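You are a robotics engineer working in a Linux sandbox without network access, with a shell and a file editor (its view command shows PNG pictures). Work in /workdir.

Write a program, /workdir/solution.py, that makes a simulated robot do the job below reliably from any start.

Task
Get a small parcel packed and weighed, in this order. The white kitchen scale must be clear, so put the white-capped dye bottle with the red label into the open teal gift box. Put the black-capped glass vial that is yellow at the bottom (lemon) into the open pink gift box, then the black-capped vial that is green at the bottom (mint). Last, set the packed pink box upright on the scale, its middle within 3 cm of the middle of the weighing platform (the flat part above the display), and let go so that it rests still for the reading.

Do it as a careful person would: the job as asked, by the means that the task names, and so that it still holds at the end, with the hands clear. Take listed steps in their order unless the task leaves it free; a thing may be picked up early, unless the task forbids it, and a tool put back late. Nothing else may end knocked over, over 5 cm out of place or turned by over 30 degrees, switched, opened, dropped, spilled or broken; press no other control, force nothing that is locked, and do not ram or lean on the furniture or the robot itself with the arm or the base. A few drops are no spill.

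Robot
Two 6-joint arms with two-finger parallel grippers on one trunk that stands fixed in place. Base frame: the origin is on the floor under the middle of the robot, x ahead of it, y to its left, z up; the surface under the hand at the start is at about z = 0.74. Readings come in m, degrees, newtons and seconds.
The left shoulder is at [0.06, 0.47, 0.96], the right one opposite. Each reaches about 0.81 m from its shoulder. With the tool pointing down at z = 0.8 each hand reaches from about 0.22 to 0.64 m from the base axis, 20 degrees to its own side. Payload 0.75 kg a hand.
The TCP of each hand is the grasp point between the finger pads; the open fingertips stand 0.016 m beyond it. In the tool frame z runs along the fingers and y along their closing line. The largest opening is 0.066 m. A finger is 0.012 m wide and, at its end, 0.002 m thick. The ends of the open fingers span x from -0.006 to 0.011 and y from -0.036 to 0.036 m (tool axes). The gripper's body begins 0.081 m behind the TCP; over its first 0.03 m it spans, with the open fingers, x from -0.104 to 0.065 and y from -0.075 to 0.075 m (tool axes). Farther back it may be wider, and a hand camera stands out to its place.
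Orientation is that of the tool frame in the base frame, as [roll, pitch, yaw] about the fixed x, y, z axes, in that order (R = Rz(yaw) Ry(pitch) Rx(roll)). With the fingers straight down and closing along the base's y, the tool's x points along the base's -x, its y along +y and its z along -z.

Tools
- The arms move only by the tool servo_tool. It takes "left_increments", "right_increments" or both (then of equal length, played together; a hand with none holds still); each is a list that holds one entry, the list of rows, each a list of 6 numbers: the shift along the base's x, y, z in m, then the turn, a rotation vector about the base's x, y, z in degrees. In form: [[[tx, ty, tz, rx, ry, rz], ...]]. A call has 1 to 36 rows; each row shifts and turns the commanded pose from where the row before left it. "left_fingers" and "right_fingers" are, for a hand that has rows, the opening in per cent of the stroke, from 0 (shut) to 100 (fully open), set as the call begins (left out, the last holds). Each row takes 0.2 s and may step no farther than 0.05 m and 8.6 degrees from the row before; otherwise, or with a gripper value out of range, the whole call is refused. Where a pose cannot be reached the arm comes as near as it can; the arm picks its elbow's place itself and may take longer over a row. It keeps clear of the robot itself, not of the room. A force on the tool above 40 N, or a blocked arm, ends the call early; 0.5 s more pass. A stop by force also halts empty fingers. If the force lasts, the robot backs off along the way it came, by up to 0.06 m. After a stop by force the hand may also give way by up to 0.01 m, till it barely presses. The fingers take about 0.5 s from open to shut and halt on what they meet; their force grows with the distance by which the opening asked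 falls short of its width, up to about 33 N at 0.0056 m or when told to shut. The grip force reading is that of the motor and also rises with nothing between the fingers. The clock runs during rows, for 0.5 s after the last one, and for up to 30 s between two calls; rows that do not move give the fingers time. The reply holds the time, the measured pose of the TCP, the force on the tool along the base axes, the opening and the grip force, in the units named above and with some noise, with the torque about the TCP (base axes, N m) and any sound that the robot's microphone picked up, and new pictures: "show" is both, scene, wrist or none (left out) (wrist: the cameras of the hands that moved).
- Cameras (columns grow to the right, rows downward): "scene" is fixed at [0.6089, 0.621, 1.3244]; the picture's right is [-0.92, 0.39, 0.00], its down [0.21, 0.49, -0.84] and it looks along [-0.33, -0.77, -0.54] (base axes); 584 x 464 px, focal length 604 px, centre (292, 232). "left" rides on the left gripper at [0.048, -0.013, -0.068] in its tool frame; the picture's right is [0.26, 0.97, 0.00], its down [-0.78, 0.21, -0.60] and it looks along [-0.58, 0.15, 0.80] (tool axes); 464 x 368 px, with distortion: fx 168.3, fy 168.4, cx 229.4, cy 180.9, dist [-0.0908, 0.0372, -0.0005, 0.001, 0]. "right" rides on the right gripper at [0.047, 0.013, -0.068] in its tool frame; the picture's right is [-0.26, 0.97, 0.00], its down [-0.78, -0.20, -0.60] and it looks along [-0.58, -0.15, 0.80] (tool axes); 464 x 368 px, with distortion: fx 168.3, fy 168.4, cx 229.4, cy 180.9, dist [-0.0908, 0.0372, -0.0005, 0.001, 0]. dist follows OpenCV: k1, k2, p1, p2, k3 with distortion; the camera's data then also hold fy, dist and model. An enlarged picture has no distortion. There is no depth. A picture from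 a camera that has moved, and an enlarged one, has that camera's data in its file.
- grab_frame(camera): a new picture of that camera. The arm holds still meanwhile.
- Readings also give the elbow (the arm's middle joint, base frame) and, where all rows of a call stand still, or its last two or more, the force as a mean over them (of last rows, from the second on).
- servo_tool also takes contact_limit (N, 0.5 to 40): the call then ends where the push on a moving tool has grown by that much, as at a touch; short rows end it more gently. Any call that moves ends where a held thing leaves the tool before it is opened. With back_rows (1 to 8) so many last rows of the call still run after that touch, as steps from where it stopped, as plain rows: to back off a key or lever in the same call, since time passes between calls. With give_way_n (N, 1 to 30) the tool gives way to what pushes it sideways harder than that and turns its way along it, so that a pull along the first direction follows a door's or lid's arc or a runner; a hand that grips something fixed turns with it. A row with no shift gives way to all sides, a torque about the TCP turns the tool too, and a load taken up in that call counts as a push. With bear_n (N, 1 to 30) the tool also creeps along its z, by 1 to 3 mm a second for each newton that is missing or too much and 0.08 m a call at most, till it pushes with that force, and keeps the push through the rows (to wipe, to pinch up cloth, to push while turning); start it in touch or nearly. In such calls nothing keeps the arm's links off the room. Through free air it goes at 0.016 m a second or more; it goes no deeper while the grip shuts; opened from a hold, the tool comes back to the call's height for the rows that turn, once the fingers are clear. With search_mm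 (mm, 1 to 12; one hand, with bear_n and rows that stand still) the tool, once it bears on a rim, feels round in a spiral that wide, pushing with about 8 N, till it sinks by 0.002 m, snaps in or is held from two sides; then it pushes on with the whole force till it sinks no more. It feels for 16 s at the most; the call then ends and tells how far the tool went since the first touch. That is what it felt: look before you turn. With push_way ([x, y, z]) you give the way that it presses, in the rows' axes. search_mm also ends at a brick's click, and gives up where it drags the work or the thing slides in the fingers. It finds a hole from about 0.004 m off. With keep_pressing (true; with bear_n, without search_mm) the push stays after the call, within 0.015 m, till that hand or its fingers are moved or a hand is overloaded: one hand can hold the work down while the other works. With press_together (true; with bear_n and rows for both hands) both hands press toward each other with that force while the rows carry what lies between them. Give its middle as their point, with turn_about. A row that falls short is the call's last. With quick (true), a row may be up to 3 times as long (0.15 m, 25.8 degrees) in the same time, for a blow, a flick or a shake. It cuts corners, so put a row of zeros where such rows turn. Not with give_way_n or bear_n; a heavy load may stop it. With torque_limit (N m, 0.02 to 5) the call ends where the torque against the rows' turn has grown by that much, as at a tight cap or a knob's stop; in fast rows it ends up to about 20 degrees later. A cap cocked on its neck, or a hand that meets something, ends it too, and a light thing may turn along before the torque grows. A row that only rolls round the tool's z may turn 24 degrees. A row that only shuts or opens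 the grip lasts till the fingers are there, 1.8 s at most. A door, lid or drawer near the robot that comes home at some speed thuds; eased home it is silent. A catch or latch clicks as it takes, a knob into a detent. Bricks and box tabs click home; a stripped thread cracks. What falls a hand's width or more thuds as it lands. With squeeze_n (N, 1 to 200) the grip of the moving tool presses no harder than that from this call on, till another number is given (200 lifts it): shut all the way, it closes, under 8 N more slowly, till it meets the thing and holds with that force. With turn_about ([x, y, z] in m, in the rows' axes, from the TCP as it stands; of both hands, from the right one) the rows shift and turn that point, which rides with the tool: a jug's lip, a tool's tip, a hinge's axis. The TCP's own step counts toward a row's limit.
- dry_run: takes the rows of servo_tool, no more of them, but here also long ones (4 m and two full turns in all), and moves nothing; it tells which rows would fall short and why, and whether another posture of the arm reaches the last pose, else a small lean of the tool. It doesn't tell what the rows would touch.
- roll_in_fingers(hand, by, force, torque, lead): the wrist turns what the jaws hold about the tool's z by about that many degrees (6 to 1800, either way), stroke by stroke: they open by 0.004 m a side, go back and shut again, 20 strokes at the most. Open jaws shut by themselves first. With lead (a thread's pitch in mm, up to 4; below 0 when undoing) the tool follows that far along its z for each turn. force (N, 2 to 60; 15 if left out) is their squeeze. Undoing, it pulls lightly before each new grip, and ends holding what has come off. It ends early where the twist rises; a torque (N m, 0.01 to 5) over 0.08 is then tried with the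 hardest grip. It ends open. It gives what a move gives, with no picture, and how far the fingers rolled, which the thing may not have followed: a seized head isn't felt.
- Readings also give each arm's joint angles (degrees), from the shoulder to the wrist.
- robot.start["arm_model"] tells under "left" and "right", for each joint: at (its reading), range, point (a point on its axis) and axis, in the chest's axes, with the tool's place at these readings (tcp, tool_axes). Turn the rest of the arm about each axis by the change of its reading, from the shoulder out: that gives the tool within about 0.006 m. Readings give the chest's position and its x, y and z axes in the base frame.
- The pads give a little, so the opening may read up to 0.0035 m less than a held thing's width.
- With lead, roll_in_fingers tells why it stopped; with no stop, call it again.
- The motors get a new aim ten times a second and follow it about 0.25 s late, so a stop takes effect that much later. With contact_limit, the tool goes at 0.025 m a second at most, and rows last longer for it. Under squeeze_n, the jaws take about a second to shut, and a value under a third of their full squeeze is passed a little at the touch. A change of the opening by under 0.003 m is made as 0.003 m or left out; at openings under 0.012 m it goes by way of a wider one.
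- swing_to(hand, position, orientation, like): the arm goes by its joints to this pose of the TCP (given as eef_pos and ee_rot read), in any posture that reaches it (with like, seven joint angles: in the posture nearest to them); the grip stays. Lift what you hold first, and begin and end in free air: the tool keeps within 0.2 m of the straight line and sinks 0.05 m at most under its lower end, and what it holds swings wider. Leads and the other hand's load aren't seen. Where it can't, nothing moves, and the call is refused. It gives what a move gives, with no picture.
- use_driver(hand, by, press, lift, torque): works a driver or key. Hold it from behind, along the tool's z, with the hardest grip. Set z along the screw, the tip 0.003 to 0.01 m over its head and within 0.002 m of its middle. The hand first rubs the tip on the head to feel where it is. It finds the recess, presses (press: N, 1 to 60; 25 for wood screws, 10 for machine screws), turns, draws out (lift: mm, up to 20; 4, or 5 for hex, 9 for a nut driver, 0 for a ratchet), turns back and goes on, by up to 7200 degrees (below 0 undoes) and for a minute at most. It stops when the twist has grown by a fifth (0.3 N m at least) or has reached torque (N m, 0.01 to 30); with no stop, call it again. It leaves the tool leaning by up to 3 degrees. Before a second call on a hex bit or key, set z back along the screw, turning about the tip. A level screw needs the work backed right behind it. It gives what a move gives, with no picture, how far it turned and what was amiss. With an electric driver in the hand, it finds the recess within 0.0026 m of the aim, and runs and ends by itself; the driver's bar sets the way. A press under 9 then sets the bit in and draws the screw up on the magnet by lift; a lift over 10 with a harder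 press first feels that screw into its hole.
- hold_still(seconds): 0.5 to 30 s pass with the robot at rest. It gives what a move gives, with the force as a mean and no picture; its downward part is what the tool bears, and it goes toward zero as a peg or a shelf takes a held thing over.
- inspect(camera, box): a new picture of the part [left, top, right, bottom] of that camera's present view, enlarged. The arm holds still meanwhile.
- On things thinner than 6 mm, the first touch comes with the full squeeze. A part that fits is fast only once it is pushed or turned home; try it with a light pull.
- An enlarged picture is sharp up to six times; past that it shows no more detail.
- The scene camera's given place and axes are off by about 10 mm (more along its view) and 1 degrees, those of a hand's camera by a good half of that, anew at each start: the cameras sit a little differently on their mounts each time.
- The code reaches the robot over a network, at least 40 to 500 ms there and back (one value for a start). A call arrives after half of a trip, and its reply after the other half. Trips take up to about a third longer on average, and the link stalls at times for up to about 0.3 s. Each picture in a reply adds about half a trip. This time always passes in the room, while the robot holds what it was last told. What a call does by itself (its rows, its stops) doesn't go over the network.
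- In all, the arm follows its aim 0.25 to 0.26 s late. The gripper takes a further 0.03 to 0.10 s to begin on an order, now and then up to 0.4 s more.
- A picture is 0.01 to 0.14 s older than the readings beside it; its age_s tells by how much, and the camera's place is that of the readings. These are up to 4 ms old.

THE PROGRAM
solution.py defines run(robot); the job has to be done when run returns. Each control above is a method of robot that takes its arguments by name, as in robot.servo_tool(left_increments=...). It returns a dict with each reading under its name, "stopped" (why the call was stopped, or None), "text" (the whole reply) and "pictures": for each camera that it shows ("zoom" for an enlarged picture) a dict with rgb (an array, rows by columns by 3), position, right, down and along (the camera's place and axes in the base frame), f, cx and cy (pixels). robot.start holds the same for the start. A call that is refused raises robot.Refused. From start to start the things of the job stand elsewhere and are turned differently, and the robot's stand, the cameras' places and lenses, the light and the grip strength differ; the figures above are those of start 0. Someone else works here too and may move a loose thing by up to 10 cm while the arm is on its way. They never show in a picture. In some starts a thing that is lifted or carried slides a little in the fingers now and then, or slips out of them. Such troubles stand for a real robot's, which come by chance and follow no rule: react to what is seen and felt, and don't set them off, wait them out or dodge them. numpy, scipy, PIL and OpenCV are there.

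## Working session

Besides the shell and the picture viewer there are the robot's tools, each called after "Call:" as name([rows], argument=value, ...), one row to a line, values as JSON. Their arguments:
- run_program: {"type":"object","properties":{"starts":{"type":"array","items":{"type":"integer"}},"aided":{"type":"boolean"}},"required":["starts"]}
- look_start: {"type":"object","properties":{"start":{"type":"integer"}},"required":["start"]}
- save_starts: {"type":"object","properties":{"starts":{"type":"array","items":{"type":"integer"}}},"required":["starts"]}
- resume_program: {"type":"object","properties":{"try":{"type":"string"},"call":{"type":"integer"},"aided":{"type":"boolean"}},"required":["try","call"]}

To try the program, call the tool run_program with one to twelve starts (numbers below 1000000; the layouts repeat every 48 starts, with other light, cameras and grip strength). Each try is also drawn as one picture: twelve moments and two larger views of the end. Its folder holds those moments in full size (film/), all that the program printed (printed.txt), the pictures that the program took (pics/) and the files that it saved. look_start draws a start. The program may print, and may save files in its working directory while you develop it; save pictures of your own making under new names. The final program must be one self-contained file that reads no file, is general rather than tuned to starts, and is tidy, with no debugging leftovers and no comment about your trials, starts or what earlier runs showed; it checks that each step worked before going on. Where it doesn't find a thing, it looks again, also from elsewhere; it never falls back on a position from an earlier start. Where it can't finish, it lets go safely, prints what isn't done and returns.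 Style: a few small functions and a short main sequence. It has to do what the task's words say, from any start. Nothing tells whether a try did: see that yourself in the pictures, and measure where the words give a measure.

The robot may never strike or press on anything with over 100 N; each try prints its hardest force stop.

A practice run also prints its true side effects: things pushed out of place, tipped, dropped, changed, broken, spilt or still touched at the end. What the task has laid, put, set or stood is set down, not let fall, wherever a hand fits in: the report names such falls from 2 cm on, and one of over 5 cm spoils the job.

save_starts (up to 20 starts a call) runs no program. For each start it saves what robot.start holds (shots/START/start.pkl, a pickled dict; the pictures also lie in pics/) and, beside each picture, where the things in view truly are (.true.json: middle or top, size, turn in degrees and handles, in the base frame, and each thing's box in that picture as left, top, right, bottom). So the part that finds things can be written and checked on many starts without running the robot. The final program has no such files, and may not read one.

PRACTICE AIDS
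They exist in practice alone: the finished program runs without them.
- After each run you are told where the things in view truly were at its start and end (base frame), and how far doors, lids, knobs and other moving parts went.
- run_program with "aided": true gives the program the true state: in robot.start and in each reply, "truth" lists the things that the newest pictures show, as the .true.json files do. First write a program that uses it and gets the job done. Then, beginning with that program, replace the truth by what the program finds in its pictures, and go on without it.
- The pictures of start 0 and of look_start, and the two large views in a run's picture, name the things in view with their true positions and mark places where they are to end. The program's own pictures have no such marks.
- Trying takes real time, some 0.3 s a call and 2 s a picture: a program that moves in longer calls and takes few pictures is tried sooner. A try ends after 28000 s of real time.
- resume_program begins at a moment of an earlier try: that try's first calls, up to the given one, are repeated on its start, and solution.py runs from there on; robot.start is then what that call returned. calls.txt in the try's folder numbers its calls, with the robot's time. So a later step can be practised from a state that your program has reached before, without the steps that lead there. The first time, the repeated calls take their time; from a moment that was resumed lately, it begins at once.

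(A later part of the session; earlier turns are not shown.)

Call:
run_program(starts=[124,130,131,132,133,134], aided=true)

```text
start 124: the program ran to its end; ended at 353 s after 223 calls; force stops 0; side effects: mint scent was dropped, not set down; picture: runs/027_start124/film.png
truly, at the start (base frame, m): red dye bottle middle [0.408, 0.15, 0.792], turned -90.0 degrees; gift box middle [0.608, 0.2, 0.788], turned 104.0 degrees; lemon scent vial middle [0.53, 0.02, 0.768], turned -90.0 degrees; gift box middle [0.323, -0.129, 0.788], turned -74.0 degrees; mint scent vial middle [0.47, -0.23, 0.768], turned -90.0 degrees; kitchen scale pan top [0.408, 0.15, 0.758], turned -90.0 degrees; red dye lid middle [0.408, 0.15, 0.833], turned to -0.0 degrees (shut 0.0, open 165.0); bottle cap middle [0.408, 0.15, 0.823], turned -90.0 degrees; kitchen scale tare button middle [0.304, 0.095, 0.759], slid to -0.0 (shut 0.0, open 0.002); kitchen scale middle [0.39, 0.15, 0.749], turned -90.0 degrees; vial cap middle [0.47, -0.23, 0.793], turned -90.0 degrees; vial cap middle [0.53, 0.02, 0.793], turned -90.0 degrees; spare cup middle [0.58, -0.26, 0.763], turned -90.0 degrees; stir stick middle [0.64, -0.14, 0.741], turned 70.0 degrees; spare cup middle [0.565, -0.36, 0.763], turned -90.0 degrees
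truly, at the end (base frame, m): red dye bottle middle [0.608, 0.221, 0.759], turned -59.0 degrees; gift box middle [0.605, 0.203, 0.788], turned 103.0 degrees; lemon scent vial middle [0.404, 0.125, 0.79], turned -64.0 degrees; gift box middle [0.415, 0.143, 0.806], turned -6.0 degrees; mint scent vial middle [0.447, 0.174, 0.79], turned -29.0 degrees; kitchen scale pan top [0.408, 0.15, 0.758], turned -90.0 degrees; vial cap middle [0.447, 0.174, 0.815], turned -29.0 degrees; vial cap middle [0.404, 0.125, 0.815], turned -64.0 degrees; kitchen scale middle [0.39, 0.15, 0.749], turned -90.0 degrees; kitchen scale tare button middle [0.304, 0.095, 0.759], slid to -0.0 (shut 0.0, open 0.002); measuring jug middle [0.565, -0.525, 0.812], turned -90.0 degrees; spare cup middle [0.565, -0.36, 0.763], turned -90.0 degrees
truly, parts that move: red dye lid turns from 0 (shut) to 165 (open) degrees: -0 at the start, -0 to -0 on the way, -0 at the end; kitchen scale tare button slides from 0 (shut) to 2 (open) mm: -0 at the start, -0 to -0 on the way, -0 at the end; mould lid turns from 0 (shut) to 172 (open) degrees: -0 at the start, -0 to -0 on the way, -0 at the end
Trying again: the dye bottle has slipped out
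Trying again: the mint vial has slipped out
Trying again: there's no way in sight to bring the mint vial to the pink box
Trying again: there's no way in sight to bring the mint vial to the pink box
Trying again: there's no way in sight to bring the mint vial to the pink box
The mint vial fell into its place at the pink box, and couldn't be set down anew.
The parcel is packed and stands on the scale.

start 130: the program ran to its end; ended at 469 s after 379 calls; force stops 0; side effects: none; picture: runs/027_start130/film.png
truly, at the start (base frame, m): red dye bottle middle [0.358, 0.1, 0.792], turned -90.0 degrees; gift box middle [0.576, 0.162, 0.788], turned 133.0 degrees; lemon scent vial middle [0.48, -0.03, 0.768], turned -90.0 degrees; gift box middle [0.287, -0.109, 0.788], turned -104.0 degrees; mint scent vial middle [0.42, -0.28, 0.768], turned -90.0 degrees; kitchen scale pan top [0.358, 0.1, 0.758], turned -90.0 degrees; red dye lid middle [0.358, 0.1, 0.833], turned to -0.0 degrees (shut 0.0, open 165.0); bottle cap middle [0.358, 0.1, 0.823], turned -90.0 degrees; vial cap middle [0.42, -0.28, 0.793], turned -90.0 degrees; vial cap middle [0.48, -0.03, 0.793], turned -90.0 degrees; kitchen scale tare button middle [0.254, 0.045, 0.759], slid to -0.0 (shut 0.0, open 0.002); kitchen scale middle [0.34, 0.1, 0.749], turned -90.0 degrees; spare cup middle [0.53, -0.31, 0.763], turned -90.0 degrees; stir stick middle [0.59, -0.19, 0.741], turned 70.0 degrees; spare cup middle [0.515, -0.41, 0.763], turned -90.0 degrees
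truly, at the end (base frame, m): red dye bottle middle [0.581, 0.164, 0.759], turned -129.0 degrees; gift box middle [0.576, 0.162, 0.788], turned 133.0 degrees; lemon scent vial middle [0.363, 0.135, 0.79], turned -50.0 degrees; gift box middle [0.359, 0.102, 0.806], turned -93.0 degrees; mint scent vial middle [0.36, 0.086, 0.79], turned -36.0 degrees; kitchen scale pan top [0.358, 0.101, 0.758], turned -90.0 degrees; vial cap middle [0.363, 0.135, 0.815], turned -50.0 degrees; spare cup middle [0.515, -0.41, 0.763], turned -90.0 degrees; vial cap middle [0.36, 0.086, 0.815], turned -36.0 degrees; measuring jug middle [0.515, -0.575, 0.812], turned -90.0 degrees; kitchen scale middle [0.34, 0.101, 0.749], turned -90.0 degrees; spare cup middle [0.53, -0.31, 0.763], turned -90.0 degrees; kitchen scale tare button middle [0.254, 0.046, 0.759], slid to -0.0 (shut 0.0, open 0.002)
truly, parts that move: red dye lid turns from 0 (shut) to 165 (open) degrees: -0 at the start, -0 to -0 on the way, -0 at the end; kitchen scale tare button slides from 0 (shut) to 2 (open) mm: -0 at the start, -0 to -0 on the way, -0 at the end; mould lid turns from 0 (shut) to 172 (open) degrees: -0 at the start, -0 to -0 on the way, -0 at the end
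Trying again: the dye bottle has slipped out
Trying again: there's no way in sight to bring the dye bottle to the teal box
Trying again: there's no way in sight to bring the dye bottle to the teal box
Trying again: there's no way in sight to bring the dye bottle to the teal box
Trying again: there's no way in sight to bring the dye bottle to the teal box
Trying again: the pink box has slipped out
Trying again: the pink box has moved
The parcel is packed and stands on the scale.

start 131: the program ran to its end; ended at 333 s after 170 calls; force stops 0; side effects: none; picture: runs/027_start131/film.png
truly, at the start (base frame, m): red dye bottle middle [0.308, 0.15, 0.792], turned -90.0 degrees; gift box middle [0.53, 0.147, 0.788], turned 171.0 degrees; lemon scent vial middle [0.43, 0.02, 0.768], turned -90.0 degrees; gift box middle [0.282, -0.099, 0.788], turned 121.0 degrees; mint scent vial middle [0.37, -0.23, 0.768], turned -90.0 degrees; kitchen scale pan top [0.308, 0.15, 0.758], turned -90.0 degrees; red dye lid middle [0.308, 0.15, 0.833], turned to -0.0 degrees (shut 0.0, open 165.0); bottle cap middle [0.308, 0.15, 0.823], turned -90.0 degrees; vial cap middle [0.37, -0.23, 0.793], turned -90.0 degrees; vial cap middle [0.43, 0.02, 0.793], turned -90.0 degrees; kitchen scale middle [0.29, 0.15, 0.749], turned -90.0 degrees; kitchen scale tare button middle [0.204, 0.095, 0.759], slid to -0.0 (shut 0.0, open 0.002); spare cup middle [0.48, -0.26, 0.763], turned -90.0 degrees; stir stick middle [0.54, -0.14, 0.741], turned 70.0 degrees; spare cup middle [0.465, -0.36, 0.763], turned -90.0 degrees
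truly, at the end (base frame, m): red dye bottle middle [0.521, 0.151, 0.759], turned -102.0 degrees; gift box middle [0.53, 0.147, 0.788], turned 171.0 degrees; lemon scent vial middle [0.317, 0.154, 0.79], turned -140.0 degrees; gift box middle [0.308, 0.147, 0.806], turned 92.0 degrees; mint scent vial middle [0.281, 0.144, 0.79], turned -116.0 degrees; vial cap middle [0.281, 0.144, 0.815], turned -116.0 degrees; vial cap middle [0.317, 0.154, 0.815], turned -140.0 degrees; measuring jug middle [0.465, -0.525, 0.812], turned -90.0 degrees; kitchen scale middle [0.29, 0.15, 0.749], turned -90.0 degrees; spare cup middle [0.465, -0.36, 0.763], turned -90.0 degrees; spare cup middle [0.48, -0.26, 0.763], turned -90.0 degrees
truly, parts that move: red dye lid turns from 0 (shut) to 165 (open) degrees: -0 at the start, -0 to -0 on the way, 0 at the end; kitchen scale tare button slides from 0 (shut) to 2 (open) mm: -0 at the start, -0 to -0 on the way, -0 at the end; mould lid turns from 0 (shut) to 172 (open) degrees: -0 at the start, -0 to -0 on the way, -0 at the end
Trying again: the dye bottle has slipped out
The parcel is packed and stands on the scale.

start 132: the program ran to its end; ended at 235 s after 171 calls; force stops 0; side effects: lemon scent was dropped, not set down; picture: runs/027_start132/film.png
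truly, at the start (base frame, m): red dye bottle middle [0.358, 0.15, 0.792], turned -90.0 degrees; gift box middle [0.675, 0.143, 0.788], turned -88.0 degrees; lemon scent vial middle [0.48, 0.02, 0.768], turned -90.0 degrees; gift box middle [0.332, -0.017, 0.788], turned -91.0 degrees; mint scent vial middle [0.42, -0.23, 0.768], turned -90.0 degrees; kitchen scale pan top [0.358, 0.15, 0.758], turned -90.0 degrees; red dye lid middle [0.358, 0.15, 0.833], turned to -0.0 degrees (shut 0.0, open 165.0); bottle cap middle [0.358, 0.15, 0.823], turned -90.0 degrees; kitchen scale tare button middle [0.254, 0.095, 0.759], slid to -0.0 (shut 0.0, open 0.002); kitchen scale middle [0.34, 0.15, 0.749], turned -90.0 degrees; vial cap middle [0.42, -0.23, 0.793], turned -90.0 degrees; vial cap middle [0.48, 0.02, 0.793], turned -90.0 degrees; spare cup middle [0.53, -0.26, 0.763], turned -90.0 degrees
truly, at the end (base frame, m): red dye bottle middle [0.683, 0.154, 0.778], turned 18.0 degrees; gift box middle [0.674, 0.145, 0.788], turned -90.0 degrees; lemon scent vial middle [0.373, 0.133, 0.772], turned 162.0 degrees; gift box middle [0.361, 0.15, 0.806], turned -90.0 degrees; mint scent vial middle [0.352, 0.184, 0.79], turned -87.0 degrees; kitchen scale pan top [0.358, 0.15, 0.758], turned -90.0 degrees; vial cap middle [0.352, 0.184, 0.815], turned -87.0 degrees; kitchen scale middle [0.34, 0.15, 0.749], turned -90.0 degrees; kitchen scale tare button middle [0.254, 0.095, 0.759], slid to -0.0 (shut 0.0, open 0.002); measuring jug middle [0.515, -0.525, 0.812], turned -90.0 degrees; vial cap middle [0.366, 0.109, 0.771], turned 162.0 degrees; spare cup middle [0.515, -0.36, 0.763], turned -90.0 degrees; spare cup middle [0.53, -0.26, 0.763], turned -90.0 degrees
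truly, parts that move: red dye lid turns from 0 (shut) to 165 (open) degrees: -0 at the start, -0 to -0 on the way, -0 at the end; kitchen scale tare button slides from 0 (shut) to 2 (open) mm: -0 at the start, -0 to -0 on the way, -0 at the end; mould lid turns from 0 (shut) to 172 (open) degrees: -0 at the start, -0 to -0 on the way, -0 at the end
Trying again: the lemon vial has slipped out
Trying again: there's no way in sight to bring the lemon vial to the pink box
Trying again: there's no way in sight to bring the lemon vial to the pink box
Trying again: there's no way in sight to bring the lemon vial to the pink box
The lemon vial fell into its place at the pink box, and couldn't be set down anew.
Trying again: the mint vial has slipped out
The parcel is packed and stands on the scale.

start 133: the program ran to its end; ended at 296 s after 203 calls; force stops 0; side effects: teal gift box was pushed out of place; picture: runs/027_start133/film.png
truly, at the start (base frame, m): red dye bottle middle [0.358, 0.15, 0.792], turned -90.0 degrees; gift box middle [0.533, 0.172, 0.788], turned 93.0 degrees; lemon scent vial middle [0.48, 0.02, 0.768], turned -90.0 degrees; gift box middle [0.269, -0.086, 0.788], turned 32.0 degrees; mint scent vial middle [0.42, -0.23, 0.768], turned -90.0 degrees; kitchen scale pan top [0.358, 0.15, 0.758], turned -90.0 degrees; red dye lid middle [0.358, 0.15, 0.833], turned to -0.0 degrees (shut 0.0, open 165.0); bottle cap middle [0.358, 0.15, 0.823], turned -90.0 degrees; measuring jug middle [0.515, -0.525, 0.812], turned -90.0 degrees; kitchen scale middle [0.34, 0.15, 0.749], turned -90.0 degrees; kitchen scale tare button middle [0.254, 0.095, 0.759], slid to -0.0 (shut 0.0, open 0.002); vial cap middle [0.48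, 0.02, 0.793], turned -90.0 degrees; spare cup middle [0.515, -0.36, 0.763], turned -90.0 degrees; vial cap middle [0.42, -0.23, 0.793], turned -90.0 degrees; lamp head middle [0.754, -0.53, 1.025], turned to 0.2 degrees (shut 0.0, open 45.0); spare cup middle [0.53, -0.26, 0.763], turned -90.0 degrees
truly, at the end (base frame, m): gift box middle [0.584, 0.169, 0.788], turned 83.0 degrees; lemon scent vial middle [0.37, 0.178, 0.772], turned -13.0 degrees; gift box middle [0.36, 0.149, 0.806], turned 90.0 degrees; mint scent vial middle [0.357, 0.127, 0.79], turned -30.0 degrees; kitchen scale pan top [0.358, 0.15, 0.758], turned -90.0 degrees; vial cap middle [0.376, 0.202, 0.771], turned -13.0 degrees; vial cap middle [0.357, 0.127, 0.815], turned -30.0 degrees; kitchen scale middle [0.34, 0.15, 0.749], turned -90.0 degrees; measuring jug middle [0.515, -0.525, 0.812], turned -90.0 degrees; kitchen scale tare button middle [0.254, 0.095, 0.759], slid to -0.0 (shut 0.0, open 0.002); spare cup middle [0.515, -0.36, 0.763], turned -90.0 degrees; spare cup middle [0.53, -0.26, 0.763], turned -90.0 degrees
truly, parts that move: red dye lid turns from 0 (shut) to 165 (open) degrees: -0 at the start, -0 to -0 on the way, 0 at the end; kitchen scale tare button slides from 0 (shut) to 2 (open) mm: -0 at the start, -0 to 0.2 on the way, -0 at the end; lamp head turns from 0 (shut) to 45 (open) degrees: 0.2 at the start, 0.2 to 0.2 on the way, 0.2 at the end; mould lid turns from 0 (shut) to 172 (open) degrees: -0 at the start, -0 to -0 on the way, -0 at the end
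Trying again: the dye bottle has slipped out
Trying again: the pink box has slipped out
The parcel is packed and stands on the scale.

start 134: the program ran to its end; ended at 301 s after 205 calls; force stops 0; side effects: none; picture: runs/027_start134/film.png
truly, at the start (base frame, m): red dye bottle middle [0.408, 0.1, 0.792], turned -90.0 degrees; gift box middle [0.612, 0.153, 0.788], turned 11.0 degrees; lemon scent vial middle [0.53, -0.03, 0.768], turned -90.0 degrees; gift box middle [0.343, -0.169, 0.788], turned 164.0 degrees; mint scent vial middle [0.47, -0.28, 0.768], turned -90.0 degrees; kitchen scale pan top [0.408, 0.1, 0.758], turned -90.0 degrees; red dye lid middle [0.408, 0.1, 0.833], turned to -0.0 degrees (shut 0.0, open 165.0); bottle cap middle [0.408, 0.1, 0.823], turned -90.0 degrees; kitchen scale tare button middle [0.304, 0.045, 0.759], slid to -0.0 (shut 0.0, open 0.002); kitchen scale middle [0.39, 0.1, 0.749], turned -90.0 degrees; vial cap middle [0.47, -0.28, 0.793], turned -90.0 degrees; vial cap middle [0.53, -0.03, 0.793], turned -90.0 degrees; spare cup middle [0.58, -0.31, 0.763], turned -90.0 degrees; stir stick middle [0.64, -0.19, 0.741], turned 70.0 degrees
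truly, at the end (base frame, m): red dye bottle middle [0.626, 0.148, 0.778], turned -20.0 degrees; gift box middle [0.612, 0.153, 0.788], turned 11.0 degrees; lemon scent vial middle [0.409, 0.107, 0.772], turned 91.0 degrees; gift box middle [0.418, 0.105, 0.806], turned -86.0 degrees; mint scent vial middle [0.45, 0.077, 0.772], turned -103.0 degrees; kitchen scale pan top [0.408, 0.1, 0.758], turned -90.0 degrees; vial cap middle [0.384, 0.105, 0.771], turned 91.0 degrees; kitchen scale middle [0.39, 0.1, 0.749], turned -90.0 degrees; kitchen scale tare button middle [0.304, 0.045, 0.759], slid to -0.0 (shut 0.0, open 0.002); spare cup middle [0.565, -0.41, 0.763], turned -90.0 degrees
truly, parts that move: red dye lid turns from 0 (shut) to 165 (open) degrees: -0 at the start, -0 to -0 on the way, -0 at the end; kitchen scale tare button slides from 0 (shut) to 2 (open) mm: -0 at the start, -0 to -0 on the way, -0 at the end; mould lid turns from 0 (shut) to 172 (open) degrees: -0 at the start, -0 to -0 on the way, -0 at the end
Trying again: the lemon vial has slipped out
Trying again: the lemon vial has slipped out
Trying again: the pink box has slipped out
The parcel is packed and stands on the scale.
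```

```bash
cd /workdir && cmp final.py final_v7.py; grep 'TRUTH moved teal' runs/027_start133/dev.txt | head; wc -l final.py; ls runs | tail -5
```

```text
[57] TRUTH moved teal box [0.533, 0.172, 0.788] -> [0.584, 0.169, 0.788] [0.74, 0.837] 0
1179 final.py
027_start130
027_start131
027_start132
027_start133
027_start134
```

```bash
cd /workdir && sed -n 1,420p final.py
```

```text
"""Packs a parcel and sets it on the kitchen scale.

Things are found by fitting their outlines to the edges in a picture. Each of them is then moved in the
same way: plan a grip and a place with room for the hand, close in by eye, carry, set down by touch, check.
"""
from contextlib import suppress
from dataclasses import dataclass
from functools import cache, partial

import cv2
import numpy as np
from scipy.spatial.transform import Rotation

UP = np.array([0.0, 0.0, 1.0])
TABLE = 0.74
WORK_MIDDLE, WORK_HALF = np.array([0.49, 0.0, TABLE]), np.array([0.3, 0.42])
NEARBY, BOX_FLOOR = np.array([0.12, 0.12]), np.array([0.05, 0.05])
STAND_FRONT, STAND_TOP = 0.18, 0.83
TRAVEL_HEIGHT = 0.94
TILTS = range(0, 49, 4)
TRIES, RETAKES = 10, 3

STROKE = 0.066
ARM_LENGTH, HAND_LENGTH = 0.606, 0.2
EASY_STRETCH, FULL_STRETCH = 0.566, 0.58
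PAD = np.array([0.003, 0.0, 0.008])
LENS = np.array([0.048, 0.0, -0.068])
# A finger's cross-sections in the tool frame: z, lowest x, highest x, thickness.
FINGER = np.array([[16, -2, 8, 3], [-20, -16, 16, 18], [-32, -21, 18, 21], [-46, -28, 27, 23], [-68, -24, 20, 23]]) / 1000
# Opposite corners of the rail, the top plate, the camera and the housing.
HAND_BLOCKS = np.array([[[-25, -75, -72], [15, 75, -72]], [[-35, -50, -92], [30, 50, -92]],
                        [[39, -25, -90], [62, 25, -70]], [[-102, -21, -95], [-62, 21, -95]]]) / 1000

PINK, TEAL, PALE, WHITE, DARK, GLASS, UNRED, ANY = range(8)


class Setback(Exception):
    """Something went wrong that a new try may put right."""


class Impasse(Exception):
    """The job can't go on."""


# ---------------------------------------------------------------- geometry

def turn(axis, degrees):
    return Rotation.from_rotvec(np.multiply(axis, degrees), degrees=True).as_matrix()


def twist(start, end):
    """The rotation vector, in degrees, that turns one orientation into another."""
    return Rotation.from_matrix(end @ start.T).as_rotvec(degrees=True)


def length(v):
    return np.linalg.norm(v, axis=-1)


def unit(v):
    return v / (length(v)[..., None] + 1e-12)


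def level(v):
    return v * [1.0, 1.0, 0.0]


def bearing(v):
    return np.degrees(np.arctan2(v[..., 1], v[..., 0]))


def ramp(v, zero, one):
    return np.clip((v - zero) / (one - zero), 0, 1)


def grid(low, high, step):
    ticks = [np.linspace(a, b, int(np.ceil(abs(b - a) / step - 1e-6)) + 1) for a, b in zip(low, high)]
    return np.stack(np.meshgrid(*ticks), -1).reshape(-1, 3)


def ring(radius, height, angles):
    angles = np.asarray(angles, float)
    return np.c_[radius * np.cos(angles), radius * np.sin(angles), np.full(len(angles), height)]


def tool_axes(heading, tilt, bank=0):
    """Fingers down, leaning by tilt toward the heading and by bank to its side."""
    return turn(UP, heading) @ turn([1, 0, 0], bank) @ turn([0, -1, 0], tilt) @ np.diag([-1.0, 1.0, -1.0])


def heading_of(R):
    return bearing(R[:, 1]) - 90


def pinch(value, fine, limit):
    """A cost that starts where a value stops being fine, and is 1 at its limit."""
    return np.maximum((value - fine) / (limit - fine), 0) ** 4


@dataclass
class Pose:
    p: np.ndarray
    R: np.ndarray

    def out(self, points):
        return np.asarray(points) @ self.R.T + self.p

    def into(self, points):
        return (np.asarray(points) - self.p) @ self.R

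    def __mul__(self, other):
        return Pose(self.out(other.p), self.R @ other.R)

    def inverse(self):
        return Pose(-self.p @ self.R, self.R.T)

    def shifted(self, by):
        return Pose(self.p + by, self.R)

    def at_height(self, z):
        return self.shifted((z - self.p[2]) * UP)

    def plumb(self):
        """The same place and heading of a tool, with the fingers straight down."""
        return Pose(self.p, tool_axes(heading_of(self.R), 0))

    def backed_off(self):
        """A pose at travel height from which the hand's camera sees where the fingers will be."""
        return self.shifted(self.R[:, 2] * (TRAVEL_HEIGHT - self.p[2]) / min(self.R[2, 2], -0.8)).at_height(TRAVEL_HEIGHT)


# ---------------------------------------------------------------- pictures

def colour_cast(picture):
    """The tint of a picture's grey surfaces, as a factor for each channel."""
    rgb = cv2.blur(picture["rgb"], (3, 3)).reshape(-1, 3) + 6.0
    tint = rgb / rgb[:, 1:2]
    grey = (length(np.log(tint)) < 0.25) & (rgb[:, 1] > 70) & (rgb.max(1) < 245)
    return np.median(tint[grey], 0) if grey.mean() > 0.02 else np.ones(3)


class View:
    """A picture with its corrected camera, and a map for each kind of surface."""

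    def __init__(self, picture, correction, cast):
        self.picture = picture
        self.eye = correction.out(picture["position"])
        self.axes = np.array([picture["right"], picture["down"], picture["along"]]) @ correction.R.T
        self.rgb = (cv2.GaussianBlur(picture["rgb"].astype(np.float32), (0, 0), 0.8) + 6) / cast.astype(np.float32)
        r, g, b = np.moveaxis(self.rgb, 2, 0)
        warm, blue, light = np.log(r / g), np.log(b / g), np.maximum(r, g)
        pink = ramp(warm, .2, .35) * ramp(warm, 1.2, .9) * ramp(blue + .08 * warm, .06, .14) * ramp(light, 30, 45)
        teal = ramp(warm, -.2, -.45) * ramp(abs(blue), .4, .25)
        grey = ramp(np.hypot(warm, blue), .5, .25)
        self.tone = np.sqrt(self.rgb)
        self.maps = np.stack([pink - teal, teal - pink, grey * ramp(light, 25, 45), grey * ramp(light, 60, 100),
                              -1.5 * np.log(light), -1.5 * np.log(np.maximum(r - .8 * g, 0) + 12), -3 * warm, np.log(g)], -1)
        self.clear = np.zeros(r.shape, np.uint8)
        self.uncover()

    def uncover(self):
        self.clear[2:-2, 2:-2] = 1

    def cover(self, points):
        """Marks what lies behind the hull of these points as hidden."""
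        points = points[unit(points - self.eye) @ self.axes[2] > 0.35]
        if len(points) > 2:
            hull = cv2.convexHull(self.project(points).astype(np.int32))
            cv2.fillConvexPoly(self.clear, hull, 0)
            cv2.polylines(self.clear, [hull], True, 0, 5)

    def project(self, points):
        c = self.picture
        q = (np.asarray(points) - self.eye) @ self.axes.T
        x, y = np.moveaxis(np.clip(q[..., :2] / np.maximum(q[..., 2:], 1e-4), -4, 4), -1, 0)
        if "dist" in c:
            k1, k2, p1, p2, _ = c["dist"]
            rr = x * x + y * y
            k = 1 + rr * (k1 + rr * k2)
            x, y = x * k + 2 * p1 * x * y + p2 * (rr + 2 * x * x), y * k + p1 * (rr + 2 * y * y) + 2 * p2 * x * y
        return np.stack([c["cx"] + c["f"] * x, c["cy"] + c.get("fy", c["f"]) * y], -1) - 0.5

    def pixels_per_metre(self, points):
        return self.picture["f"] / np.maximum((points - self.eye) @ self.axes[2], 0.6 * length(points - self.eye))

    def index(self, uv):
        h, w = self.clear.shape
        return np.clip(uv[..., 1] + .5, 0, h - 1).astype(int), np.clip(uv[..., 0] + .5, 0, w - 1).astype(int)

    def colours(self, points):
        """The colours at those of the points that can be seen, or None if they are too few."""
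        at = self.index(self.project(points))
        seen = self.clear[at] > 0
        return self.rgb[at][seen] if seen.mean() > 0.3 else None

    def colour(self, points):
        colours = self.colours(points)
        return None if colours is None else np.median(colours, 0)

    def across(self, edges, pose):
        """Middles of the projected segments, and unit normals toward the surface that they bound."""
        a, b = self.project(pose.out(edges[:, :3])), self.project(pose.out(edges[:, 3:6]))
        along = unit(b - a)
        return (a + b) / 2, np.stack([along[..., 1], -along[..., 0]], -1)

    def contrast(self, uv, step, kind):
        """How much more a surface shows just inside than just outside, and whether both places can be seen."""
        inner, outer = self.index(uv + step), self.index(uv - step)
        seen = self.clear[inner] & self.clear[outer]
        more = np.clip(self.maps[inner + (kind,)] - self.maps[outer + (kind,)], -1, 1) * seen
        return np.where(kind == ANY, abs(more), more), seen


def path(points, kind):
    """Segments along the points; seen from the camera, the surface `kind` lies on their left."""
    return np.c_[points[:-1], points[1:], np.full(len(points) - 1, kind)]


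def line(a, b, kind, n):
    return path(np.linspace(a, b, n + 1), kind)


def best_place(view, edges, places, R, margin):
    """The score and the pose of the place at which these edges agree best with the picture."""
    uv, normal = view.across(edges, Pose(places[:, None], R))
    width = np.maximum(margin * view.pixels_per_metre(Pose(places.mean(0), R).out(edges[:, :3])), 1.5)
    contrast, seen = view.contrast(uv, normal * width[:, None], edges[:, 6].astype(int))
    score = contrast.sum(1) / (0.5 * seen.sum(1) + 0.5 * len(edges))
    return score.max(), Pose(places[score.argmax()], R)


def find_edges(view, edges, pose, reach, width):
    """For each segment: the nearest fitting edge in the picture, its normal, its strength, and whether it's in view."""
    uv, normal = view.across(edges, pose)
    offsets = np.linspace(-1, 1, 2 * int(2 * min(reach.max(), 40)) + 1)
    probe = uv[:, None] + offsets[:, None] * (normal * reach[:, None])[:, None]
    kind = edges[:, 6:].astype(int)
    step = (normal * width[:, None])[:, None]
    fits, seen = view.contrast(probe, step, kind)
    pale_on_pale = (kind == PALE) * view.maps[view.index(probe + step) + (PALE,)]
    fits = np.maximum(fits, seen * np.where(kind == ANY, 1, 0.35 * pale_on_pale))
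    inner, outer = (cv2.remap(view.tone, (probe + side * normal[:, None]).astype(np.float32), None, cv2.INTER_LINEAR)
                    for side in (1, -1))
    sharp = length(inner - outer)
    best = np.arange(len(edges)), (sharp * ramp(fits, 0.1, 0.5) * (1 - 0.5 * offsets ** 2)).argmax(1)
    return probe[best], normal, ramp(sharp[best], 0.25, 0.8) * ramp(fits[best], 0.15, 0.5), seen[:, len(offsets) // 2]


@dataclass
class Fit:
    pose: Pose
    match: float
    seen: float
    spread: np.ndarray
    marks: bool | None = None  # whether the thing's own marks show; None where they are out of sight

    @property
    def worth(self):
        return self.match * np.sqrt(self.seen)


def refine(view, outline, start, slack, reach):
    """Moves a pose till the outline lies on the picture's edges. slack: likely shifts (m) and turns (degrees)."""
    def moved(x):
        return Pose(start.p + x[:3] * slack[:3], turn(x[3:], slack[3:]) @ start.R)

    x = np.zeros(6)
    for stage in range(6):
        edges = outline(moved(x).into(view.eye))
        zoom = np.maximum(view.pixels_per_metre(moved(x).out(edges[:, :3])), view.pixels_per_metre(start.p))
        span = np.geomspace(np.maximum(reach * zoom, 3.0), 2.5, 6)[stage]
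        target, normal, strength, seen = find_edges(view, edges, moved(x), span, np.maximum(0.3 * reach * zoom, 2.0))
        for _ in range(3):
            miss, *nudged = (((target - view.across(edges, moved(x + d))[0]) * normal).sum(1)
                             for d in 1e-3 * np.eye(7, 6, -1))
            slope = (miss - nudged) / 1e-3
            weighted = slope * strength / (1 + (miss / (0.35 * span)) ** 2) ** 2 / (1 + 0.2 * span) ** 2
            doubt = np.linalg.inv(weighted @ slope.T + np.eye(6))
            x = x + doubt @ (weighted @ miss - x)
    match = (strength * seen * ramp(abs(miss) / np.maximum(0.0006 * zoom, 1), 2.0, 1.0)).sum() / max(seen.sum(), 1)
    return Fit(moved(x), match, seen.mean(), np.sqrt(np.diag(doubt)) * slack)


# ---------------------------------------------------------------- things

class Thing:
    """A thing's frame has its origin in the middle of its foot. pose is where it was last seen."""
    margin, slack = 0.008, np.array([0.012, 0.012, 0.006, 1.5, 1.5, 8])

    def __init__(self, name):
        self.name, self.pose, self.contents = name, None, []
        self.fallen = False

    def seen_at(self, pose):
        self.pose = pose

    def middle(self, pose=None):
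        return (pose or self.pose).out(self.height / 2 * UP)

    def core(self, pose=None):
        """The middle, and a point near the top."""
        return (pose or self.pose).out(np.outer([0.5, 0.88], self.height * UP))

    def stance(self, R):
        """The resting pose nearest to an orientation, from the point on the ground under the thing's middle."""
        return Pose(np.zeros(3), turn(UP, bearing(R[:, 0])))

    def look_alikes(self, pose):
        """The pose and, if the thing is hard to tell from that, the one with its ends swapped."""
        swapped = Pose(pose.p + 2 * level(self.middle(pose) - pose.p), turn(UP, 180) @ pose.R)
        return [pose, swapped] if isinstance(self, Scale) or lying(pose.R) else [pose]

    def searches(self):
        """Sets of stances in which to look for the thing, each with the margin (m) by which its edges may be off."""
        yield [self.stance(turn(UP, angle)) for angle in range(0, self.symmetry, 10)], self.margin

    def inset(self, points):
        """How far inside the thing's footprint the points lie."""
        beyond = abs(self.pose.into(points)[..., :2]) - self.half
        return -length(np.maximum(beyond, 0)) - np.minimum(beyond.max(-1), 0)

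    def aside(self, points):
        return -self.inset(points)

    def distance(self, points, hollow):
        """How far the points are from the thing or, if it's hollow, from its walls; below zero within them."""
        aside, above = self.aside(points), self.pose.into(points)[..., 2] - self.height
        if hollow:  # steeper near a wall, which is thinner than the hand's points are apart
            aside = np.minimum(abs(aside), 3 * abs(aside) - 0.012)
        return np.hypot(np.maximum(aside, 0), np.maximum(above, 0)) + np.minimum(np.maximum(aside, above), 0)

    def grasp(self, point, R):
        """The tool's pose for a grip at a point of the thing, with the fingertips kept off the ground."""
        tool = Pose(self.pose.out(point) - R @ PAD, R)
        spare = tool.out(hand_points(self.opening))[:, 2].min() - self.pose.out(self.surface())[:, 2].min()
        return tool.shifted(max(0.003 - spare, 0) * UP)


class Scale(Thing):
    """Its x axis points away from the display."""
    half, height = np.array([0.11, 0.085]), 0.018
    pan, button = np.array([0.018, 0.0, 0.018]), np.array([-0.086, -0.055, 0.0])
    symmetry = 180

    def outline(self, eye):
        (x, y), z, c = self.half, self.height, 0.015
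        sides = [([x, c - y], [x, y - c]), ([x - c, y], [c - x, y]), ([-x, y - c], [-x, c - y]), ([c - x, -y], [x - c, -y])]
        facing = np.array([eye[0] - x, eye[1] - y, -eye[0] - x, -eye[1] - y]) > 0
        rim = [line([*a, z - 0.005 * near], [*b, z - 0.005 * near], WHITE, 14) for (a, b), near in zip(sides, facing)]
        button = path(ring(0.009, z, np.linspace(0, 2 * np.pi, 11)) + self.button, DARK)
        display = [line([-0.074, -0.027, z], [-0.074, 0.027, z], DARK, 5), line([-0.097, 0.027, z], [-0.097, -0.027, z], DARK, 5)]
        return np.vstack(rim + display + [button])

    def shows(self, view, pose):
        """Whether the button and the display, as far as they are in sight, are dark on a white top."""
        angles, strip = np.arange(12) * np.pi / 6, grid([0, -0.022, 0], [0.008, 0.022, 0], 0.004)
        marks = [(ring(0.005, 0, angles) + self.button, ring(0.014, 0, angles) + self.button, 0.75),
                 (strip - [0.087, 0, 0], strip - [0.068, 0, 0], 0.92)]
        verdicts = []
        for mark, beside, darker in marks:
            mark, beside = (view.colour(pose.out(part + self.height * UP)) for part in (mark, beside))
            if mark is not None and beside is not None and mark.min() < 240:  # glare may wash a mark out
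                verdicts.append(mark[0] < darker * beside[0] and beside[0] < 1.5 * beside[1])
        return all(verdicts) if verdicts else None

    def spots(self):
        return self.pose.out([self.pan]), 0.0

    def bears(self, box):
        """Whether the box stands upright on the middle of the platform."""
        return length(level(box.pose.p - self.pose.out(self.pan))) < 0.018 and box.pose.R[2, 2] > 0.99


class Box(Thing):
    half, height, floor = np.array([0.0655, 0.0655]), 0.097, 0.004
    corners = half[0] * np.array([[1, -1, 0], [1, 1, 0], [-1, 1, 0], [-1, -1, 0]])
    walls = list(zip(corners, np.roll(corners, -1, 0)))
    symmetry = 90
    width, opening = 0.002, 0.034
    pace, droop = 0.007, 0.012

    def __init__(self, name, colour):
        super().__init__(name)
        self.colour = colour

    def seen_at(self, pose):
        """Takes the box to have turned as little as its looks allow, and its contents to have gone along."""
        if self.pose:
            quarters = round(bearing(self.pose.R.T @ pose.R[:, 0]) / 90)
            pose = Pose(pose.p, pose.R @ turn(UP, -90 * quarters))
        for thing in self.contents:
            thing.pose = pose * self.pose.inverse() * thing.pose
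        self.pose = pose

    def outline(self, eye):
        facing = np.array([eye[0], eye[1], -eye[0], -eye[1]]) > self.half[0] + 0.06 * (eye[2] - self.height)
        top, parts = self.height * UP, []
        for i, (a, b) in enumerate(self.walls):
            parts.append(line(a + top, b + top, PALE, 14))
            if facing[i]:
                parts += [line(b + top, a + top, self.colour, 6), line(a, b, self.colour, 6)]
                if not facing[i - 1]:
                    parts.append(line(a + top, a, self.colour, 6))
                if not facing[(i + 1) % 4]:
                    parts.append(line(b, b + top, self.colour, 6))
        return np.vstack(parts)

    def shows(self, view, pose):
        """Whether the outer walls have the box's colour."""
        eye = pose.into(view.eye)
        points = [a + (b - a) * along + height * UP for a, b in self.walls if unit(eye - a) @ unit(a + b) > 0.12
                  for along in (0.12, 0.22, 0.32, 0.68, 0.78, 0.88) for height in (0.025, 0.05, 0.075)]
        at = view.index(view.project(pose.out(np.reshape(points, (-1, 3)))))
        if view.clear[at].sum() > 7:
            return bool(np.average(view.maps[at + (self.colour,)] > 0.3, weights=view.clear[at]) > 0.4)

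    def surface(self):
        return np.vstack([np.linspace(a, b, 10) + z * UP for a, b in self.walls for z in (0, self.height)])

    def screens(self, eye, point):
```

```bash
cd /workdir && awk -F'[][]' '$2>=44 && $2<=60' runs/027_start133/dev.txt | grep -v -E ' fit |CARRY' | cut -c1-190; echo ----; sed -n 44,60p runs/027_start133/calls.txt | cut -c1-200
```

```text
[44] SPOT left dye bottle m0.72 s1.00 [0.46  0.191 0.756] LYING [  6.  13. -17.]
[44] PLAN dye bottle left head-75 tilt17 7.9s
[45]   mv l [-36.  151.  -15.7] 77d  -> [463.  309.8 929.5] F [16. -5. -1.] gap 0.0516 t71 
[46]   mv l [-3.3  1.6  9. ] 4d  -> [458.1 312.8 933.2] F [ 6. -1. -6.] gap 0.0516 t72 
[47]   mv l [0. 0. 0.] 0d 78.78787878787878 -> [458.1 312.5 934.3] F [ 6. -1. -6.] gap 0.0516 t73 
[48]  search teal box 0.12 [0.41, 0.34, 0.29, 0.24] 0.1s
[48] SPOT left teal box m0.55 s0.78 [0.531 0.172 0.737] [-3. -1. -2.]
[48] SPOT left scale m0.87 s0.86 [0.331 0.153 0.741] [-9.  3.  1.]
[49] SPOT left dye bottle m0.95 s1.00 [0.445 0.183 0.772] LYING [-6.  5. -1.]
[49] PLAN dye bottle left head-70 tilt27 4.3s
[50]   mv l [-12.  -61.3   4.2] 11d  -> [447.6 253.  942.1] F [17. -4.  1.] gap 0.0516 t80 
[51]   mv l [ -1.5  -1.8 -93.9] 1d  -> [446.1 248.3 864.7] F [ 3. -2.  7.] gap 0.0516 t82 
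[52]   mv l [  0.    2.9 -16.5] 2d  -> [442.2 250.9 845.3] F [-11.   4.   3.] gap 0.0516 t83 
[53]  search teal box 0.12 [0.37, 0.35, 0.34, 0.32] 0.1s
[53] SPOT left teal box m0.60 s0.64 [0.527 0.169 0.736] [-5. -3. -3.]
[53] SPOT left scale m0.77 s0.63 [0.33  0.154 0.741] [-10.   4.   1.]
[53] SPOT left dye bottle m0.94 s0.95 [0.444 0.181 0.771] LYING [-7.  4. -2.]
[54]   mv l [  3.7  -1.3 -33.4] 1d  -> [446.9 250.7 812.5] F [-5.  2.  5.] gap 0.0516 t85 
[55]  search teal box 0.12 [0.36, 0.35, 0.33, 0.3] 0.1s
[55] SPOT left teal box m0.57 s0.64 [0.525 0.174 0.738] [-7.  2. -1.]
[55] SPOT left scale m0.80 s0.34 [0.329 0.154 0.741] [-11.   4.   1.]
[55]  search dye bottle 0.12 [0.44, 0.37, 0.34, 0.29] 0.1s
[55]  search dye bottle 0.12 [0.75, 0.63, 0.59, 0.58] 0.9s
[55] SPOT left dye bottle m0.59 s0.91 [0.446 0.175 0.76 ] LYING [ -4.  -3. -13.]
[56]   mv l [  1.2  -7.5 -41. ] 0d  -> [446.8 244.3 771.9] F [-7.  3.  6.] gap 0.0516 t89 
[57] TRUTH moved dye bottle [0.451, 0.216, 0.773] -> [0.461, 0.214, 0.772] [0.751, 0.793] 88
[57] TRUTH moved teal box [0.533, 0.172, 0.788] -> [0.584, 0.169, 0.788] [0.74, 0.837] 0
[57]   mv l [0. 0. 0.] 0d 0.0 -> [446.7 243.8 770.2] F [-11.   4.   4.] gap 0.0209 t90 
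[57] GRIP dye bottle 0.0209 [ 3.2  1.7 10.9]
[57] PLACE dye bottle 0.23 [0.511 0.174 0.798] head0
[58]   mv l [  0.    0.  196.3] 0d  -> [447.4 243.4 945.1] F [ -1.  -1. -11.] gap 0.0209 t95 
[59]   mv l [ 63.3 -69.7  -6.6] 71d  -> [513.4 174.7 956.8] F [-27.  19.  -8.] gap 0.0209 t100 
[60]   mv l [ -2.7  -1.  -18.3] 4d  -> [510.1 173.  916.9] F [ 27. -19.   2.] gap 0.0209 t102 
----
44 70.7 s servo_tool
45 71.7 s servo_tool
46 72.7 s servo_tool
47 73.0 s grab_frame
48 74.0 s inspect
49 79.9 s servo_tool
50 81.5 s servo_tool
51 82.6 s servo_tool
52 82.8 s grab_frame
53 84.8 s servo_tool
54 85.1 s grab_frame
55 89.0 s servo_tool
56 90.4 s servo_tool
57 95.4 s servo_tool
58 100.4 s servo_tool
59 101.7 s servo_tool
60 102.8 s servo_tool
```

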